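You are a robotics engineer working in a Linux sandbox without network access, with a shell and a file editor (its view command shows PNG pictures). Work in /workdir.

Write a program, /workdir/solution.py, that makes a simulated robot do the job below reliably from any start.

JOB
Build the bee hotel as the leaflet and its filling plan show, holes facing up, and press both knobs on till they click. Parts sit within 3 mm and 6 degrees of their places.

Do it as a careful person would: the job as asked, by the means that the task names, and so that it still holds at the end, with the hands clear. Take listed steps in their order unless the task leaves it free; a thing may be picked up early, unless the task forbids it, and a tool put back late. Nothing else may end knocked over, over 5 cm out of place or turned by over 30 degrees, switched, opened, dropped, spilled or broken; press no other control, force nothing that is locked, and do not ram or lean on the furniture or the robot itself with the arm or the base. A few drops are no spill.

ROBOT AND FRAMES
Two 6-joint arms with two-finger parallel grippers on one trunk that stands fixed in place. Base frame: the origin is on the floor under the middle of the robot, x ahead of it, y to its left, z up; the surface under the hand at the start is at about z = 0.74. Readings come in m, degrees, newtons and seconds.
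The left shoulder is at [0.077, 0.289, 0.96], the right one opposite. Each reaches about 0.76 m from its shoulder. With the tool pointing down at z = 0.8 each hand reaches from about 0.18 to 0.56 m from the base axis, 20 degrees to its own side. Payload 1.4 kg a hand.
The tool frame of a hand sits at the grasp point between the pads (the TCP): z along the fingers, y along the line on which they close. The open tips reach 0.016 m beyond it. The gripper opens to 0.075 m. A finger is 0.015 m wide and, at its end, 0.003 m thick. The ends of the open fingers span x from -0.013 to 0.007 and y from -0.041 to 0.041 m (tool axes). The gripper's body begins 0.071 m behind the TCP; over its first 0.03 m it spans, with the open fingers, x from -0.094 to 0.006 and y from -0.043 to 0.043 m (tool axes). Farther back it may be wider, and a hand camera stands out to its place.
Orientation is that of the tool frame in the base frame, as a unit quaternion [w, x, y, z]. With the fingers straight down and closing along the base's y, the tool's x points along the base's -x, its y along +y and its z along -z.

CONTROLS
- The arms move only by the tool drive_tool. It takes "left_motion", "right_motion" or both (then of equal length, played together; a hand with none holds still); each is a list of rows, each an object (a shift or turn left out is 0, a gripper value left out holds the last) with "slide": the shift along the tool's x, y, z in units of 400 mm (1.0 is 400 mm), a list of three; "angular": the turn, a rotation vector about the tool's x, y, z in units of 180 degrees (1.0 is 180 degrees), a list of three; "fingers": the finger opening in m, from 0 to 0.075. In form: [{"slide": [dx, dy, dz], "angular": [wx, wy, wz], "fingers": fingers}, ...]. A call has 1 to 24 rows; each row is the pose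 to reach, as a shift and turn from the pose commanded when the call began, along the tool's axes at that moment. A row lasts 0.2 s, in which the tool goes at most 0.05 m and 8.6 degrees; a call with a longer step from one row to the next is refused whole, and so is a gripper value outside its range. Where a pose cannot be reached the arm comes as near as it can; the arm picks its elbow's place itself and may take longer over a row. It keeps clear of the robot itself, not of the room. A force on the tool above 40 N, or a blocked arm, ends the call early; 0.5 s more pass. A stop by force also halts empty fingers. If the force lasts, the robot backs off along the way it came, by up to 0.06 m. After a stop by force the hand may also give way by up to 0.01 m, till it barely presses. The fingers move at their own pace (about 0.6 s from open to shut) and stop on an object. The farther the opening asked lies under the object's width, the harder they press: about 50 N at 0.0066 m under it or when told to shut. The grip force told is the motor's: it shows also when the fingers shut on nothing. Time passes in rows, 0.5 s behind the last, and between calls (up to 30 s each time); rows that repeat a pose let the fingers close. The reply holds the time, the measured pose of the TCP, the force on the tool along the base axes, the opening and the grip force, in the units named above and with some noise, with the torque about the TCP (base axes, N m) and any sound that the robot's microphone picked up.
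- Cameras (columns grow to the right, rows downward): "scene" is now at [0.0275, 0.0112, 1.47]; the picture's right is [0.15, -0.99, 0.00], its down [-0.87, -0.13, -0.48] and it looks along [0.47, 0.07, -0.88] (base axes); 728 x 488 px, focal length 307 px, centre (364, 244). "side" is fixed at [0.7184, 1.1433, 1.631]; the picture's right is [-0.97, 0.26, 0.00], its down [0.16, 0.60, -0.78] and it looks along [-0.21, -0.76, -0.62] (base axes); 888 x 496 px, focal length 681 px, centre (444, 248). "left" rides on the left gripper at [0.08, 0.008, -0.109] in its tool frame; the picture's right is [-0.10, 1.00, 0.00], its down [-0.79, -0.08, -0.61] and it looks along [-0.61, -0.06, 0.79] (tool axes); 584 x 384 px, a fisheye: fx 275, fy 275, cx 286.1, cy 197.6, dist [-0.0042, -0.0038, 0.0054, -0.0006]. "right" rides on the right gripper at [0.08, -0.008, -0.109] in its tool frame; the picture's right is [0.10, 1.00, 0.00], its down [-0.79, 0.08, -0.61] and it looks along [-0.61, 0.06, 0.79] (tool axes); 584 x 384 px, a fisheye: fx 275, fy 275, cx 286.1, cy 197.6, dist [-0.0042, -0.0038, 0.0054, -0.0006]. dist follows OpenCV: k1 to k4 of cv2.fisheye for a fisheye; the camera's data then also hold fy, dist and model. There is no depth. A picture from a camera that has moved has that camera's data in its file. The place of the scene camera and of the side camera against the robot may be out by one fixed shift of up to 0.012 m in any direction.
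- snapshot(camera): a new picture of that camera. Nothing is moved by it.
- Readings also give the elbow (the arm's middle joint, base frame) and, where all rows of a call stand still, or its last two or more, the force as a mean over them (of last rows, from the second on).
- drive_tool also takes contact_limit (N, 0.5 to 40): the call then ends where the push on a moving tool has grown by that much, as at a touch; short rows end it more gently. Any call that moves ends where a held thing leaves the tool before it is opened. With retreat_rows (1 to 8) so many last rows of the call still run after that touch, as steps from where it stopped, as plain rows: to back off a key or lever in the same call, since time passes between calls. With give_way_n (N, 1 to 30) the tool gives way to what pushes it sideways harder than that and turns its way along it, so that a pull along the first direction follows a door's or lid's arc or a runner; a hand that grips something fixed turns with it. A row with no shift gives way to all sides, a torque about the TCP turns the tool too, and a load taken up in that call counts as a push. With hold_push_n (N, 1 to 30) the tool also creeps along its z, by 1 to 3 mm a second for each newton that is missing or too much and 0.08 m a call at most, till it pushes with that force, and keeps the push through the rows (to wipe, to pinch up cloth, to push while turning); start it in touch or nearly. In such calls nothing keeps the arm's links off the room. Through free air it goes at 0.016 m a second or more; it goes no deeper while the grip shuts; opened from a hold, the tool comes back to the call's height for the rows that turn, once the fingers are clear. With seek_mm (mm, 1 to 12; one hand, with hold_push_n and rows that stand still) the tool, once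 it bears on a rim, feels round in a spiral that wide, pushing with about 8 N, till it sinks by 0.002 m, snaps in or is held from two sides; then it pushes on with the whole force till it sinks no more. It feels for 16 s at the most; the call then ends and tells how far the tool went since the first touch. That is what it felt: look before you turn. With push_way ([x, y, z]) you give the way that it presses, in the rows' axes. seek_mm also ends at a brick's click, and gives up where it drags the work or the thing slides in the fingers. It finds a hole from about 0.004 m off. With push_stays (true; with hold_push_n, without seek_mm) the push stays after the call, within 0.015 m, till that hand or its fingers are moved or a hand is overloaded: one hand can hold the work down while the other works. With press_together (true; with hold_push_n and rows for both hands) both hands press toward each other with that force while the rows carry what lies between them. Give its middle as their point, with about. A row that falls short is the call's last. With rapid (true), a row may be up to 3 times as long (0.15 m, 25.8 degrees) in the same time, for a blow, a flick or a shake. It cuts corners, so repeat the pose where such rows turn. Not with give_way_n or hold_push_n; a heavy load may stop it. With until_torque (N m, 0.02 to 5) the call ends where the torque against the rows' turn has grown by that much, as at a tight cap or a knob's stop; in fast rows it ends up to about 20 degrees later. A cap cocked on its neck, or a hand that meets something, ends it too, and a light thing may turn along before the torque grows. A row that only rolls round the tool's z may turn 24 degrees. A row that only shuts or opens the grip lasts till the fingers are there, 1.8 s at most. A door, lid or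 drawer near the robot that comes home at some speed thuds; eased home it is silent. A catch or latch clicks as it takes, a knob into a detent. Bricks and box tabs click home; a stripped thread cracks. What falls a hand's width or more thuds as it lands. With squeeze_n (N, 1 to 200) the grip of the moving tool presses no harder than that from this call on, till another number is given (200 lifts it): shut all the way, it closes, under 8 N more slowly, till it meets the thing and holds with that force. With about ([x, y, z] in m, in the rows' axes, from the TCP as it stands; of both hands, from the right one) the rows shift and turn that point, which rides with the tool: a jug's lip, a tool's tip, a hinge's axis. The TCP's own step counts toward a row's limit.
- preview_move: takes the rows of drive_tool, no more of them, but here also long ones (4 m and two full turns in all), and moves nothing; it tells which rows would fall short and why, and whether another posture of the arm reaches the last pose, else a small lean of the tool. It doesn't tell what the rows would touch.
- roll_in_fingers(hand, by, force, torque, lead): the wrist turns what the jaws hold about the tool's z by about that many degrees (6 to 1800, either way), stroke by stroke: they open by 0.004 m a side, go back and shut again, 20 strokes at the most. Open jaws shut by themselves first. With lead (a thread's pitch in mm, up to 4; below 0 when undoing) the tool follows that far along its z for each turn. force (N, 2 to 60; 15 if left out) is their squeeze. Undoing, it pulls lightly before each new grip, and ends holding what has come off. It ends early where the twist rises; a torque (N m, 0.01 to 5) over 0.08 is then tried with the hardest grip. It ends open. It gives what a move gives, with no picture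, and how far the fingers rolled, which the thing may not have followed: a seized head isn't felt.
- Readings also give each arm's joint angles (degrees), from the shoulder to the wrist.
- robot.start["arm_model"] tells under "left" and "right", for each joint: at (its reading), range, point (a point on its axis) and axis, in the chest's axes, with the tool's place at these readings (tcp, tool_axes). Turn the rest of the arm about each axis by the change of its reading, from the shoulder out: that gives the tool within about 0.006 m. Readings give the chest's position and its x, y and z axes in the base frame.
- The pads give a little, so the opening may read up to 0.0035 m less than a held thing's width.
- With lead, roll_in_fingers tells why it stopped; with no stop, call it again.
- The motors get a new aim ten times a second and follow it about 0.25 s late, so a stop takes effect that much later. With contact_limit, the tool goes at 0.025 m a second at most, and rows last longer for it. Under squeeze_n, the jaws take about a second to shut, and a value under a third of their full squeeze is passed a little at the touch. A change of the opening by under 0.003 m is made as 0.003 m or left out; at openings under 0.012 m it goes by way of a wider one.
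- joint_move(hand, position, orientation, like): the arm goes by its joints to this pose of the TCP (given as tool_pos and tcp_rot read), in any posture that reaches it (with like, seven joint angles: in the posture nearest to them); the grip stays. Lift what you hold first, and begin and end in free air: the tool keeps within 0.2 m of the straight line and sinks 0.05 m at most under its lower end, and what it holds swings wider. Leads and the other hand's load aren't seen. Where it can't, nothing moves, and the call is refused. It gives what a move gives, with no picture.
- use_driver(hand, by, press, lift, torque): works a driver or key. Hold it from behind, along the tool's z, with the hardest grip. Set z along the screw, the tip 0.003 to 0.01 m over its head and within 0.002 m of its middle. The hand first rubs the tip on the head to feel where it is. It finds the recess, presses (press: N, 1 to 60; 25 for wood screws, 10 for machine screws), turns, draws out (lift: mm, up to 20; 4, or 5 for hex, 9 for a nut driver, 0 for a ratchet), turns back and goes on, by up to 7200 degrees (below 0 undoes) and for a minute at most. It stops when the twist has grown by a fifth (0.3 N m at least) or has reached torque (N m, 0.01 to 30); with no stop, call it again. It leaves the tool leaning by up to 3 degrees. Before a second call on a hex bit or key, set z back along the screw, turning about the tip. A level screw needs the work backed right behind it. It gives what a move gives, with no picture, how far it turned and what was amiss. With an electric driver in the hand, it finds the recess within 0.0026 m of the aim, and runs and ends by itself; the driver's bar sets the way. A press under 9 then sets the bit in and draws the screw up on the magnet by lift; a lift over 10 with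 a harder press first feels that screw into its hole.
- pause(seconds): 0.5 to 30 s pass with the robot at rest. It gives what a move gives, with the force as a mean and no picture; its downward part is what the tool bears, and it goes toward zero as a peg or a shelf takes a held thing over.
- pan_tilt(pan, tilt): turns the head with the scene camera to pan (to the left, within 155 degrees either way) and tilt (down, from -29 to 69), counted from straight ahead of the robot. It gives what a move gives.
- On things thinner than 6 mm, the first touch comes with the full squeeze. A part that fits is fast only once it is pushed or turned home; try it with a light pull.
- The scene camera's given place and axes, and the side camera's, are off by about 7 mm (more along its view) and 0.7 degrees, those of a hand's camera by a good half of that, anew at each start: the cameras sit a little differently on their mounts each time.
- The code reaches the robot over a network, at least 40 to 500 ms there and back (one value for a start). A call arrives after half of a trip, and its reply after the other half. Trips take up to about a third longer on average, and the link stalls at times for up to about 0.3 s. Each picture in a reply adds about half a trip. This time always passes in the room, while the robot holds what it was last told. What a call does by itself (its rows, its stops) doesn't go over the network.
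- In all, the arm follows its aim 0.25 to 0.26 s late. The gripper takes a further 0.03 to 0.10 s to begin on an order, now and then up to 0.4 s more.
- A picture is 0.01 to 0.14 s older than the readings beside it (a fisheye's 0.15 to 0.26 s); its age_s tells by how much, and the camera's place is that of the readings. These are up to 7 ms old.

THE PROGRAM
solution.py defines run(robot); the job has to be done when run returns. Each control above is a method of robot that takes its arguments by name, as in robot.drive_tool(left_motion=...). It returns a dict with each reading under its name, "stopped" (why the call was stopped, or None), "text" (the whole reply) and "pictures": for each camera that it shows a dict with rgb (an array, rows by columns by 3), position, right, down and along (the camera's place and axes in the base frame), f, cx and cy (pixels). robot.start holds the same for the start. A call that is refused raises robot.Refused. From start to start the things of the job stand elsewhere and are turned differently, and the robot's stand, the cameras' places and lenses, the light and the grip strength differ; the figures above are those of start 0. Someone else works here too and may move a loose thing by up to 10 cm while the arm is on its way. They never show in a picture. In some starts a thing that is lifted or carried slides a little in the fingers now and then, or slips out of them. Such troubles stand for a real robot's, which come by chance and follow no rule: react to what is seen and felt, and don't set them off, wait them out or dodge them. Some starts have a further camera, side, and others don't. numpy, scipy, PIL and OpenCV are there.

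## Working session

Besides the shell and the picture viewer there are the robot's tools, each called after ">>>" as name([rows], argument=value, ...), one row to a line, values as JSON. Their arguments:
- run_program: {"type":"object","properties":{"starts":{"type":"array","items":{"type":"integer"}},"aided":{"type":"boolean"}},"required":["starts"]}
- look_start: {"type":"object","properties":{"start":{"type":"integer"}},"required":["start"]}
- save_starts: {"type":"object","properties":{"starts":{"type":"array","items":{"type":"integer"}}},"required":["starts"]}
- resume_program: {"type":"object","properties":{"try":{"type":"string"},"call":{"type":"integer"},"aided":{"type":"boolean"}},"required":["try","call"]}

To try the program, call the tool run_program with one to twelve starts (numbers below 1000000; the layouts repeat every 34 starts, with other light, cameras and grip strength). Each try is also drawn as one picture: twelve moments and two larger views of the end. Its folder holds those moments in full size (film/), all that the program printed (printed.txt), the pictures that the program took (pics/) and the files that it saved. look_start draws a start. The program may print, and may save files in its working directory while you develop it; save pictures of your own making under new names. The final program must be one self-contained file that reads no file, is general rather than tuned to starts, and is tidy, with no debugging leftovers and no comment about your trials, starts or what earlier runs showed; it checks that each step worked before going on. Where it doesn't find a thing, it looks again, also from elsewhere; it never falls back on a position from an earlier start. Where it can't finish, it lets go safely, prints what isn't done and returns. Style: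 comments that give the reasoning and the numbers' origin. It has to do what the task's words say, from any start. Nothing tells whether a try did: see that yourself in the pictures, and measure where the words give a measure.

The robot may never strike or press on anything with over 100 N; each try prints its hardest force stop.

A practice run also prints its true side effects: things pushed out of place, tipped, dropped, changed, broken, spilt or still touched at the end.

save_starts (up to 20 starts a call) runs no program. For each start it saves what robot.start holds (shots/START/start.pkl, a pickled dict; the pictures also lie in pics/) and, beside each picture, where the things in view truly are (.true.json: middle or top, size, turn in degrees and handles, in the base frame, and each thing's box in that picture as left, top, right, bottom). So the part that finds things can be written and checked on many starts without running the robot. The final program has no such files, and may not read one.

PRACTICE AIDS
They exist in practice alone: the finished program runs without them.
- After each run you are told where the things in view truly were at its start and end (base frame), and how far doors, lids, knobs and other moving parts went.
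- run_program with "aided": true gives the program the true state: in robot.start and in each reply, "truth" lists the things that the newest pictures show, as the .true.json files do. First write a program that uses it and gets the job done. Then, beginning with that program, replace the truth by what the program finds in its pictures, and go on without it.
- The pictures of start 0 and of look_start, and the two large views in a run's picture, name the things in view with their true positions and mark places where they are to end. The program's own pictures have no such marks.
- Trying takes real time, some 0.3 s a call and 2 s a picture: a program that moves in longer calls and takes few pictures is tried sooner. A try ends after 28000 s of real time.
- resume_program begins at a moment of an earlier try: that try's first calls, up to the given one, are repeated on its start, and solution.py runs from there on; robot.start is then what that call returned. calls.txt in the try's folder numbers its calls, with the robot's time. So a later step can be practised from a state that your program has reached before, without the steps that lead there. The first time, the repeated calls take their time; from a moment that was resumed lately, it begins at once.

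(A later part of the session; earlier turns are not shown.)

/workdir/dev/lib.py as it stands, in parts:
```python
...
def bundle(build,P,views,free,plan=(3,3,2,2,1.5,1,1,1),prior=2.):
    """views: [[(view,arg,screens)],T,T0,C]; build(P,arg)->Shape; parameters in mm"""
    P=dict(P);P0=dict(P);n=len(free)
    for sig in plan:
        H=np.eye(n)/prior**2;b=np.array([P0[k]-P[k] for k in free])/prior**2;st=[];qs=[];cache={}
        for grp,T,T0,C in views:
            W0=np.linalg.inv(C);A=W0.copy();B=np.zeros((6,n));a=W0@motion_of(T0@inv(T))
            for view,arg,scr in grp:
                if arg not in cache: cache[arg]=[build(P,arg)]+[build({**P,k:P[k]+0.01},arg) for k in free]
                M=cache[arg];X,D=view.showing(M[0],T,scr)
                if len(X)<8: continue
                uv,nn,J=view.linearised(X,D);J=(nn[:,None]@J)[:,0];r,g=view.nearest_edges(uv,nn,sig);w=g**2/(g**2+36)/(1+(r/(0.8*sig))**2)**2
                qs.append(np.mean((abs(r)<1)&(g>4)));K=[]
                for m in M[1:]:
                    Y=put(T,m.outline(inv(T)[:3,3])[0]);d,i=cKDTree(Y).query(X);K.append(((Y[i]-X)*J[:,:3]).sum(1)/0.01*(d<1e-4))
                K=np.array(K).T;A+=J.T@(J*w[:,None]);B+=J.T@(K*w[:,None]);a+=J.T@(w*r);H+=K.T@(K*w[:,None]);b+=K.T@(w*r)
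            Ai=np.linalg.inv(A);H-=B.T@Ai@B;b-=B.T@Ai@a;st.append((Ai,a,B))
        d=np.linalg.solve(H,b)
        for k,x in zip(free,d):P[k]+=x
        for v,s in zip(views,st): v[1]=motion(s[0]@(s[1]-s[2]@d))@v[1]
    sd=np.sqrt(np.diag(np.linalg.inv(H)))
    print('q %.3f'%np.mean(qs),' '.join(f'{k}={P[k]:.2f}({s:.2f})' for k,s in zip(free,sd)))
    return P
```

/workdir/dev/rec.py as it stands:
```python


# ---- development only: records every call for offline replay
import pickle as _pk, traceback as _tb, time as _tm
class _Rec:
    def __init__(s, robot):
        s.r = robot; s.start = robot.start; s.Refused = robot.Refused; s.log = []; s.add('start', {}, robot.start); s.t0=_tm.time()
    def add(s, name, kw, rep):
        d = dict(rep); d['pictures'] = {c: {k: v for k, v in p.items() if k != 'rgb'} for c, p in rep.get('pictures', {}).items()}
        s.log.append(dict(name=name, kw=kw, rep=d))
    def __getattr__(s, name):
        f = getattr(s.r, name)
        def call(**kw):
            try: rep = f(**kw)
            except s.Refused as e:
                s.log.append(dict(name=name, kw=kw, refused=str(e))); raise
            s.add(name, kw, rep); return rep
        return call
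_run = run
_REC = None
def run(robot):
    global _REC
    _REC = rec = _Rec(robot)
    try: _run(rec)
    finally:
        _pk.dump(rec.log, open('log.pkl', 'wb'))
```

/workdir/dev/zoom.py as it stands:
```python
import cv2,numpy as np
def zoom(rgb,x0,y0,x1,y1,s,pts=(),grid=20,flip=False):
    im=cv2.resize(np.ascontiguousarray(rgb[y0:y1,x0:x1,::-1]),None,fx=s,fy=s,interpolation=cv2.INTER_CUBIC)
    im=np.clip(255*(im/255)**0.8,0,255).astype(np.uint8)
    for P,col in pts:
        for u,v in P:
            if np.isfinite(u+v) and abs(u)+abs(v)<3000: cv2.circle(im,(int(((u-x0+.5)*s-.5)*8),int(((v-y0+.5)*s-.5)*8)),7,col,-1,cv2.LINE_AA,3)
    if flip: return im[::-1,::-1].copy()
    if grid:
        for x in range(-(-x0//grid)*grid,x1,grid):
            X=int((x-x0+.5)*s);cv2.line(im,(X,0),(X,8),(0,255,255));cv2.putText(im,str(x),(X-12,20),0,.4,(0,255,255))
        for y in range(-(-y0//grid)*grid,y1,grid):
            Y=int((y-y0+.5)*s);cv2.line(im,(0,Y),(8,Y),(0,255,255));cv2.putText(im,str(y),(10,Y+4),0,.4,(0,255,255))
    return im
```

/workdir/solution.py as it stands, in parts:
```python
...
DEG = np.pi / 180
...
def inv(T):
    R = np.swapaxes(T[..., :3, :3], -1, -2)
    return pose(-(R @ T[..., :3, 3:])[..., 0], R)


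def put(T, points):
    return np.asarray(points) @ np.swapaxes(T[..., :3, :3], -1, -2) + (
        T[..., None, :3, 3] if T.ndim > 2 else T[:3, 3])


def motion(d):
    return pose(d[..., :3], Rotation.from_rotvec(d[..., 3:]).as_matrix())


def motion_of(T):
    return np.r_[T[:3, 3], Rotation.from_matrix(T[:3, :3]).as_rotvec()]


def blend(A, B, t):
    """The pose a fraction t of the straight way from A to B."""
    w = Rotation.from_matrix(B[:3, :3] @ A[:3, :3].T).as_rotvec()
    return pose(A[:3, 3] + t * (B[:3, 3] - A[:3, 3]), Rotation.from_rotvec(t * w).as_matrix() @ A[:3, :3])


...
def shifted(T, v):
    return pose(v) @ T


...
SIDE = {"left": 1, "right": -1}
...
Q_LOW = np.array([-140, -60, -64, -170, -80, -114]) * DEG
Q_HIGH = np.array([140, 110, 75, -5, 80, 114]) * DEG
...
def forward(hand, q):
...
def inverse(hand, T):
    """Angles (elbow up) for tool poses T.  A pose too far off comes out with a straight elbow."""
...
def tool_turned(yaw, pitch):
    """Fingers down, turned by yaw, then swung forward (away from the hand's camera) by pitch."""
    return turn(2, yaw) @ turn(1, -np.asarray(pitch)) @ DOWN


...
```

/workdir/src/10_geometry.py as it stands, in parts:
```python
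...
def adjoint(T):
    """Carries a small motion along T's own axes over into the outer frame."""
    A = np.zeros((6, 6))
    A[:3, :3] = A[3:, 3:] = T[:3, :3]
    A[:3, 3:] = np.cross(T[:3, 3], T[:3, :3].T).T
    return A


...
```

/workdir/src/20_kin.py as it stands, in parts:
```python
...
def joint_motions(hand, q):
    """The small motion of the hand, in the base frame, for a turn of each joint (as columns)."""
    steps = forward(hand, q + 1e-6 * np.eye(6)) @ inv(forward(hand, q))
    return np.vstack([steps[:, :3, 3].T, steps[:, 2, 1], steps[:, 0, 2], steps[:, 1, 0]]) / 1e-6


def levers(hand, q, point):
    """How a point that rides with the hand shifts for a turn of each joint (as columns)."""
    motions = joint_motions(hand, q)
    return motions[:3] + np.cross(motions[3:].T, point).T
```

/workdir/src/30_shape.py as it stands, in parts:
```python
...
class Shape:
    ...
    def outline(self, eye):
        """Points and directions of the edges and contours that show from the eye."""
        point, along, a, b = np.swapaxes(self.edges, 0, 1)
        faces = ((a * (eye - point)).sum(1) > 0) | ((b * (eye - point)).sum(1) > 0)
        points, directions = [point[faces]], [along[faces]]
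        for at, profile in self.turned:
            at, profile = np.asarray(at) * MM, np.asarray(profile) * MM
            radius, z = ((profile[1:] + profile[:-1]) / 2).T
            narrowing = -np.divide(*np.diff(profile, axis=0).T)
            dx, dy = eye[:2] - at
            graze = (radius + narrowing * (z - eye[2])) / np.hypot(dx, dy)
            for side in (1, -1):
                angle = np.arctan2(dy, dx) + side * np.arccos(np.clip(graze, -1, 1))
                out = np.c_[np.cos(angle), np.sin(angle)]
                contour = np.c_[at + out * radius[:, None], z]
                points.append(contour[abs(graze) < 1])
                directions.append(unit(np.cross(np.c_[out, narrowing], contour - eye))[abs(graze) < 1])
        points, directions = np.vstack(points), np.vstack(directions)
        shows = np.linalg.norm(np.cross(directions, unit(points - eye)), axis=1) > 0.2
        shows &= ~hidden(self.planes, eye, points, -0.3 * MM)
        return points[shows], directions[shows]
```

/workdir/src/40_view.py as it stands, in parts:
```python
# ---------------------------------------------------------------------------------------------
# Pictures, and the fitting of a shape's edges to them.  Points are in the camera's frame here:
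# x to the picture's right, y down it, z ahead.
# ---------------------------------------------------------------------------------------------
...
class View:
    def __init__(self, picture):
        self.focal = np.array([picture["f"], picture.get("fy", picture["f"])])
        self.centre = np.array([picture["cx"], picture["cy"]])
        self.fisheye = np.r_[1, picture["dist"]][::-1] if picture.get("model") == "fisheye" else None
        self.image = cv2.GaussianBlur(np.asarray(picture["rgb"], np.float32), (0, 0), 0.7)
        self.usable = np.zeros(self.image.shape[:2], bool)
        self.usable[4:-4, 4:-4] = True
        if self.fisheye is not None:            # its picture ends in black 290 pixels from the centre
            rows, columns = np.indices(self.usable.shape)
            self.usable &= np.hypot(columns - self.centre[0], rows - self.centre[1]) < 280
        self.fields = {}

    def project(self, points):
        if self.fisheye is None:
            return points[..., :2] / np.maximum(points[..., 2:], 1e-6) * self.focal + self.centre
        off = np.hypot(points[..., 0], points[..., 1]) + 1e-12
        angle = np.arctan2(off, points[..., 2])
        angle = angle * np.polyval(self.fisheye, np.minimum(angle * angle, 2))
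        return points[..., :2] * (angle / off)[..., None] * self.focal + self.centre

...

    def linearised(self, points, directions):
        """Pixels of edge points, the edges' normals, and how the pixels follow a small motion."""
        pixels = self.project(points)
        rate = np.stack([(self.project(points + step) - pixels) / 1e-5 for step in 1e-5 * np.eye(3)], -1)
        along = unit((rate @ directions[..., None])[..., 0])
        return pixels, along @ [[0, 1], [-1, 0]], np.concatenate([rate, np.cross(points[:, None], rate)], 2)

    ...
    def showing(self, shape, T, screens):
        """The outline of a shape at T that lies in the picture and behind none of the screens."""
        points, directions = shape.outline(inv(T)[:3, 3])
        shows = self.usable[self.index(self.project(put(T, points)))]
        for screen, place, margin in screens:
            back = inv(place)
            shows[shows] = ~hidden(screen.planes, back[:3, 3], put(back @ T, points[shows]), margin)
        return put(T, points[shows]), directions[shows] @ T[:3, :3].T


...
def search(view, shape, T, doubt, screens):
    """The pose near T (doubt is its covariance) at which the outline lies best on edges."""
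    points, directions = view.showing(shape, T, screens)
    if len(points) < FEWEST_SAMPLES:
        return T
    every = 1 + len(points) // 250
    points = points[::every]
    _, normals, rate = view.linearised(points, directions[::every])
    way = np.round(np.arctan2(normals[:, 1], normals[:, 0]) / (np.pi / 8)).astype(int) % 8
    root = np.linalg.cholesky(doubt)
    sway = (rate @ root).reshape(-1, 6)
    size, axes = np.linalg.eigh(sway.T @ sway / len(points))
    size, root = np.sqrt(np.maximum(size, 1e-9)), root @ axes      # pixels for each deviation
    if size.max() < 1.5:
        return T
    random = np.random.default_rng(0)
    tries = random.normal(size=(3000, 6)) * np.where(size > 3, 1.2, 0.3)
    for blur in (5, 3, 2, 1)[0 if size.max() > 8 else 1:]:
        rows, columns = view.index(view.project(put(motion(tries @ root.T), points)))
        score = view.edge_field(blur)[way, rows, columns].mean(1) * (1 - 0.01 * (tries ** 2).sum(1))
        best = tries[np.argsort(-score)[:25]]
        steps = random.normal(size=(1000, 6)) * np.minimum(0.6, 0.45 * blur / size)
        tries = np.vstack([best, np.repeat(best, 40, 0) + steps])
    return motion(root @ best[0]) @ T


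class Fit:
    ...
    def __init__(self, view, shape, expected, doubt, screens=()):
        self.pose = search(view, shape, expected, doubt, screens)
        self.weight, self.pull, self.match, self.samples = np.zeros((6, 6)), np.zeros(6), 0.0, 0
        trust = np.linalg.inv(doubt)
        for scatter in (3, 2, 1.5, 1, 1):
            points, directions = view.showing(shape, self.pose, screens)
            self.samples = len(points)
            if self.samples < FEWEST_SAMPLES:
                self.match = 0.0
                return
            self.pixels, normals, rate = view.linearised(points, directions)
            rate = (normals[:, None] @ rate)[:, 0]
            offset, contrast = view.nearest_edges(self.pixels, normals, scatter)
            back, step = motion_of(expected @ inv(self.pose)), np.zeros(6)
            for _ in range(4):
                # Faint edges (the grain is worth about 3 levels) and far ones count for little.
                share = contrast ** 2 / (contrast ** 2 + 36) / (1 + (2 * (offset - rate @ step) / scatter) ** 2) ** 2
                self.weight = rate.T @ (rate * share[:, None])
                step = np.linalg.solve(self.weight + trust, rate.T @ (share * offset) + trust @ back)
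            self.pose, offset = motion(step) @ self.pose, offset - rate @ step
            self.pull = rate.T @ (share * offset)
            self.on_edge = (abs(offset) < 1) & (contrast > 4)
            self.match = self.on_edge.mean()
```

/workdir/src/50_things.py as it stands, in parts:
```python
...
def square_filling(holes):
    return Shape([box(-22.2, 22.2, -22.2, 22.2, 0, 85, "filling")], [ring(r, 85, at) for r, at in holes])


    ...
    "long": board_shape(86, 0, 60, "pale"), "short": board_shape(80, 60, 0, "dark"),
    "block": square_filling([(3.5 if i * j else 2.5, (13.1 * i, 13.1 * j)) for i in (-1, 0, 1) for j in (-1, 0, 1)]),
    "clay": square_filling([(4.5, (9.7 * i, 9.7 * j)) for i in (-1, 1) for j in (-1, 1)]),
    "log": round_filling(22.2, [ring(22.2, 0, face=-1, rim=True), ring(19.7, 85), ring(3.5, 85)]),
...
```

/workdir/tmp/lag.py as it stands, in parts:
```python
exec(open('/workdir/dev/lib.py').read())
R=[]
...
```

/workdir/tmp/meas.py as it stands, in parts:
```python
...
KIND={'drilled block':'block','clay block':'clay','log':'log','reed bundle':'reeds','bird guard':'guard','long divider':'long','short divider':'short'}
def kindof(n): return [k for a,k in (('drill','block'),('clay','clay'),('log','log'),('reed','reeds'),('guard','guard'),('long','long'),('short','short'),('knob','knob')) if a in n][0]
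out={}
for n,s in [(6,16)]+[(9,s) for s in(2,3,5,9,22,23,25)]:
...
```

```bash
cd /workdir; python3 - <<'E'
s=open('src/40_view.py').read()
s=s.replace('''# Pictures, and the fitting of a shape's edges to them.  Points are in the camera's frame here:
# x to the picture's right, y down it, z ahead.''','''# Pictures, and the fitting of a shape's edges to them.  Poses are in the camera's frame here
# (x to the picture's right, y down it, z ahead); their doubts are along the shape's own axes.''')
s=s.replace('''    def linearised(self, points, directions):
        """Pixels of edge points, the edges' normals, and how the pixels follow a small motion."""
        pixels = self.project(points)
        rate = np.stack([(self.project(points + step) - pixels) / 1e-5 for step in 1e-5 * np.eye(3)], -1)''','''    def linearised(self, T, points, directions):
        """Pixels of edge points, the edges' normals, and how the pixels follow a small motion."""
        pixels = self.project(put(T, points))
        rate = np.stack([self.project(put(T, points + step)) - pixels for step in 1e-5 * np.eye(3)], -1) / 1e-5''')
s=s.replace("        return put(T, points[shows]), directions[shows] @ T[:3, :3].T","        return points[shows], directions[shows]")
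s=s.replace("view.linearised(points, directions[::every])","view.linearised(T, points, directions[::every])")
s=s.replace("view.project(put(motion(tries @ root.T), points))","view.project(put(T @ motion(tries @ root.T), points).astype(np.float32))")
s=s.replace("    return motion(root @ best[0]) @ T","    return T @ motion(root @ best[0])")
s=s.replace("view.linearised(points, directions)","view.linearised(self.pose, points, directions)")
s=s.replace("motion_of(expected @ inv(self.pose))","motion_of(inv(self.pose) @ expected)").replace("motion(step) @ self.pose","self.pose @ motion(step)")
s=s.replace('''        self.focal = np.array([picture["f"], picture.get("fy", picture["f"])])
        self.centre = np.array([picture["cx"], picture["cy"]])
        self.fisheye = np.r_[1, picture["dist"]][::-1] if picture.get("model") == "fisheye" else None''','''        self.focal = np.float32([picture["f"], picture.get("fy", picture["f"])])
        self.centre = np.float32([picture["cx"], picture["cy"]])
        self.fisheye = np.float32([1, *picture["dist"]])[::-1] if picture.get("model") == "fisheye" else None''')
open('src/40_view.py','w').write(s)
s=open('dev/lib.py').read()
s=s.replace("a=W0@motion_of(T0@inv(T))","a=W0@motion_of(inv(T)@T0)").replace("view.linearised(X,D)","view.linearised(T,X,D)").replace("Y=put(T,m.outline(inv(T)[:3,3])[0])","Y=m.outline(inv(T)[:3,3])[0]").replace("v[1]=motion(s[0]@(s[1]-s[2]@d))@v[1]","v[1]=v[1]@motion(s[0]@(s[1]-s[2]@d))")
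s+='''def kindof(n): return [k for a,k in (('drill','block'),('clay','clay'),('log','log'),('reed','reeds'),('guard','guard'),('long','long'),('short','short'),('knob','knob')) if a in n][0]
'''
open('dev/lib.py','w').write(s)
s=open('src/50_things.py').read()
s=s.replace("box(-22.2, 22.2, -22.2, 22.2, 0, 85,","box(-22, 22, -22, 22, 0.5, 85,").replace("(13.1 * i, 13.1 * j)","(13 * i, 13 * j)").replace("(9.7 * i, 9.7 * j)","(9.6 * i, 9.6 * j)")
open('src/50_things.py','w').write(s)
E
cat > src/60_map.py <<'E'
# ---------------------------------------------------------------------------------------------
# The map: where the arms, the cameras and the things truly are.  Every picture ties a camera to
# a thing, so one Kalman filter over all of them both finds the things and calibrates the arms.
# ---------------------------------------------------------------------------------------------

# The joints' zeros are off anew at each start: most at the wrist, which gives the task's
# "2 to 6 degrees" at the fingertips.
ZERO_DOUBT = np.array([0.8, 0.8, 0.8, 1.8, 1.8, 1.8]) * DEG


class Map:
    """A tree of poses.  Its roots are the base frame (None) and the two hands."""

    def __init__(self):
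        self.parent, self.local, self.slot = {}, {}, {}
        self.cov = np.zeros((0, 0))
        self.angles, self.zero = {}, {}
        for hand in SIDE:
            self.angles[hand], self.zero[hand] = np.zeros(6), np.zeros(6)
            self.allot(hand, np.diag(ZERO_DOUBT ** 2))

    def allot(self, name, doubt):
        if name not in self.slot:
            self.slot[name] = slice(len(self.cov), len(self.cov) + 6)
            self.cov = np.pad(self.cov, (0, 6))
        slot = self.slot[name]
        self.cov[slot] = self.cov[:, slot] = 0
        self.cov[slot, slot] = doubt

    def add(self, name, parent, T, doubt):
        """Enters a pose in its parent's frame, forgetting whatever was known of it."""
        self.parent[name], self.local[name] = parent, T
        self.allot(name, doubt)

    def loosen(self, name, doubt):
        self.cov[self.slot[name], self.slot[name]] += doubt

    def arm_moved(self, hand, angles):
        """The gears' play takes a new seat whenever a joint stirs, and flex grows with the way."""
        way = abs(angles - self.angles[hand])
        self.loosen(hand, np.diag((0.08 * DEG) ** 2 * (np.minimum(way / (0.5 * DEG), 1) + way / (25 * DEG))))
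        self.angles[hand] = angles

    def pose(self, name):
        if name is None:
            return np.eye(4)
        if name in SIDE:
            return forward(name, self.angles[name] + self.zero[name])
        return self.pose(self.parent[name]) @ self.local[name]

    def sway(self, name):
        """How the errors of all entries move this one, in the base frame."""
        sway = np.zeros((6, len(self.cov)))
        while name is not None and name not in SIDE:
            sway[:, self.slot[name]] = adjoint(self.pose(name))
            name = self.parent[name]
        if name is not None:
            sway[:, self.slot[name]] = joint_motions(name, self.angles[name] + self.zero[name])
        return sway

    def between(self, origin, name):
        """A pose as seen from the origin, and how the errors move it along its own axes."""
        T = self.pose(name)
        return inv(self.pose(origin)) @ T, adjoint(inv(T)) @ (self.sway(name) - self.sway(origin))

    def expect(self, origin, name):
        T, sway = self.between(origin, name)
        return T, sway @ self.cov @ sway.T

    def hang(self, name, parent):
        """Gives an entry a new parent, as when it is gripped or let go, without moving it."""
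        T, sway = self.between(parent, name)
        change = np.eye(len(self.cov))
        change[self.slot[name]] = sway
        self.parent[name], self.local[name], self.cov = parent, T, change @ self.cov @ change.T

    def learn(self, origin, name, T, weight, pull=np.zeros(6)):
        """Takes in a measure of a pose, as normal equations (weight, pull) about T."""
        expected, sway = self.between(origin, name)
        gain = self.cov @ sway.T @ np.linalg.inv(np.eye(6) + weight @ sway @ self.cov @ sway.T)
        step = gain @ (weight @ motion_of(inv(expected) @ T) + pull)
        self.cov = self.cov - gain @ weight @ sway @ self.cov
        self.cov = (self.cov + self.cov.T) / 2
        for entry, slot in self.slot.items():
            if entry in SIDE:
                self.zero[entry] = self.zero[entry] + step[slot]
            else:
                self.local[entry] = self.local[entry] @ motion(step[slot])


E
cat > src/70_arm.py <<'E'
# ---------------------------------------------------------------------------------------------
# Driving an arm.  Its joints are springs with friction, so each is told to go as much farther as
# friction and load will hold it back.  Moves are planned in the joints and end slowly, since a
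# joint that arrives fast coasts on by a few millimetres.
# ---------------------------------------------------------------------------------------------

STIFFNESS = np.array([80, 80, 80, 10, 10, 10])              # N m per radian, from pressing on the table
FRICTION = np.array([0.28, 0.12, 0.42, 0.52, 0.58, 0.33]) * DEG      # the lag of a sliding joint
SHOULDER_FRICTION = 2.1 * DEG                               # more for each metre that the hand is out
BACKLASH = np.array([0.14, 0, 0, 0, 0, 0]) * DEG            # gravity keeps the other gears seated
ROW_SHIFT, ROW_TURN = 0.036, 6 * DEG                        # short of a row's limits, to leave room for the lead
FAST, SLOW = 1.0, 0.1                                       # top speeds, in such rows


def paced(length, top):
    """Fractions of a way (its length in full rows) after each row: gentle off, gentler in."""
    count = 2
    while True:
        k = np.minimum(np.arange(count), 20)
        steps = np.minimum(top, np.minimum(0.08 * 1.8 ** k, 0.02 * 1.55 ** k[::-1]))
        if steps.sum() >= length:
            return np.cumsum(steps) / steps.sum()
        count += 1


class Arm:
    def __init__(self, robot, hand, world):
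        self.robot, self.hand, self.world = robot, hand, world
        self.motors, self.seat = None, np.zeros(6)
        self.read(robot.start)
        self.aim, self.goal = self.motors, self.angles      # what the robot was told; where that should lead
        self.lean = np.zeros(6)                             # the way each joint last slid, from -1 to 1
        self.in_step = False                                # whether the aim is known exactly
        self.weight = 0.0
        self.opening = self.width

    def read(self, reply):
        w, x, y, z = reply[self.hand + "_tcp_rot"]
        motors = inverse(self.hand, pose(reply[self.hand + "_tool_pos"], Rotation.from_quat([x, y, z, w]).as_matrix()))
        if self.motors is not None:
            self.seat = np.clip(self.seat + motors - self.motors, -BACKLASH, BACKLASH)
        self.motors, self.angles, self.reply = motors, motors - self.seat, reply
        self.width = reply[self.hand + "_width"]
        self.world.arm_moved(self.hand, self.angles)

    @property
    def tool(self):
        return self.world.pose(self.hand)

    def angles_for(self, T):
        """The readings at which the tool truly is at T, or as near as the joints' ranges allow."""
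        return np.clip(inverse(self.hand, T) - self.world.zero[self.hand], Q_LOW, Q_HIGH)

    def lead(self, q, force):
        """How far ahead the joints are aimed: against friction, and to bear the load and exert a force."""
        lever = levers(self.hand, q, forward(self.hand, q)[:3, 3])
        friction = FRICTION + BACKLASH + [0, SHOULDER_FRICTION * abs(lever[2, 1]), 0, 0, 0, 0]
        return friction * self.lean + (force + UP * self.weight) @ lever / STIFFNESS

    def follow(self, way, top=FAST, opening=None, force=np.zeros(3), touching=False):
        """Goes through the angles in way: from the reading, or, when touching, from the last goal."""
        way = np.vstack([self.goal if touching else self.angles, way])
        tools = forward(self.hand, way)
        turns = Rotation.from_matrix(tools[1:, :3, :3] @ np.swapaxes(tools[:-1, :3, :3], 1, 2)).magnitude()
        shifts = np.linalg.norm(np.diff(tools[:, :3, 3], axis=0), axis=1)
        lengths = np.r_[0, np.cumsum(np.maximum(shifts / ROW_SHIFT, turns / ROW_TURN) + 1e-6)]
        marks = paced(lengths[-1], top) * lengths[-1]
        aims, last = [], way[0]
        for q in np.transpose([np.interp(marks, lengths, joint) for joint in way.T]):
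            self.lean = np.clip(self.lean + (q - last) / (0.05 * DEG), -1, 1)
            aims.append(q + self.lead(q, force))
            last = q
        self.goal = last
        return self.send(aims, opening)

    def send(self, aims, opening=None):
        """Plays the aims as rows.  False if the robot stopped or fell short on the way."""
        self.opening = self.opening if opening is None else opening
        for first in range(0, len(aims), 24):
            some = aims[first:first + 24]
            steps = [motion_of(T) for T in inv(forward(self.hand, self.aim)) @ forward(self.hand, np.array(some))]
            rows = [{"slide": (step[:3] / 0.4).tolist(), "angular": (step[3:] / np.pi).tolist(),
                     "fingers": float(self.opening)} for step in steps]
            self.read(self.robot.drive_tool(**{self.hand + "_motion": rows}))
            self.aim = some[-1]
            if self.reply["stopped"] or "out of reach" in self.reply["text"]:
                self.aim, self.goal, self.lean, self.in_step = self.motors, self.angles, np.zeros(6), False
                return False
        return True

    def synchronise(self):
        """Rows count from the last command, which only a move by the joints sets outright."""
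        T = forward(self.hand, self.aim)
        x, y, z, w = Rotation.from_matrix(T[:3, :3]).as_quat().tolist()
        try:
            self.read(self.robot.joint_move(hand=self.hand, position=T[:3, 3].tolist(), orientation=[w, x, y, z],
                                            like=self.reply[self.hand + "_joint angles"]))
            self.in_step = True
        except self.robot.Refused:
            self.in_step = False


E
cat > dev/collect2.py <<'E'
def run(robot):
    world=Map();arms={h:Arm(robot,h,world) for h in SIDE};rng=np.random.default_rng(int(abs(robot.start['left_tool_pos'][0])*1e4))
    park=lambda h:np.array([100*SIDE[h],-10,5,-10,0,0])*DEG
    def go(a,way,**k):
        q0=a.angles;ok=a.follow(way,**k);robot.log[-1].update(hand=a.hand,goal=a.goal,aim=a.aim,q=a.angles,dir=a.lean,d=a.goal-q0,top=k.get('top',1))
        if not ok: print('short',a.hand,a.reply['stopped'])
    for h,a in arms.items():
        go(a,np.linspace(a.angles,park(h),20));a.synchronise()
        if not a.in_step: print('no sync')
    robot.pan_tilt(pan=0,tilt=66)
    robot.snapshot(camera='scene')
    for h,a in arms.items():
        T=pose([.40,.2*SIDE[h],.98],tool_turned(-rng.uniform(10,50)*DEG*SIDE[h],rng.uniform(8,25)*DEG))
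        go(a,np.linspace(a.angles,a.angles_for(T),20));robot.snapshot(camera=h)
        for k in range(3):
            d=np.r_[rng.normal(size=2)*.003,-.02 if k!=1 else 0];T2=shifted(T,d)
            go(a,[a.angles_for(blend(T,T2,t)) for t in np.linspace(0,1,5)[1:]],top=SLOW);T=T2
        if h=='left':
            rep=robot.preview_move(left_motion=[{'slide':[0,0,.1]},{'slide':[0,0,.1],'angular':[0,0,.9]},{'slide':[2,0,0]}]);robot.log[-1]['keys']=list(rep)
        go(a,np.linspace(a.angles,park(h),20))
E
cat > dev/mk.sh <<'E'
#!/bin/bash
# mk.sh [extra dev files]: builds solution.py with the recorder
cd /workdir; cat src/*.py "$@" dev/rec.py > solution.py; python3 -c "import ast;ast.parse(open('solution.py').read())"
E
chmod +x dev/mk.sh; dev/mk.sh dev/collect2.py; time python3 -c "exec(open('solution.py').read())"
```

```text
real	0m0.634s
user	0m0.695s
sys	0m0.077s
```

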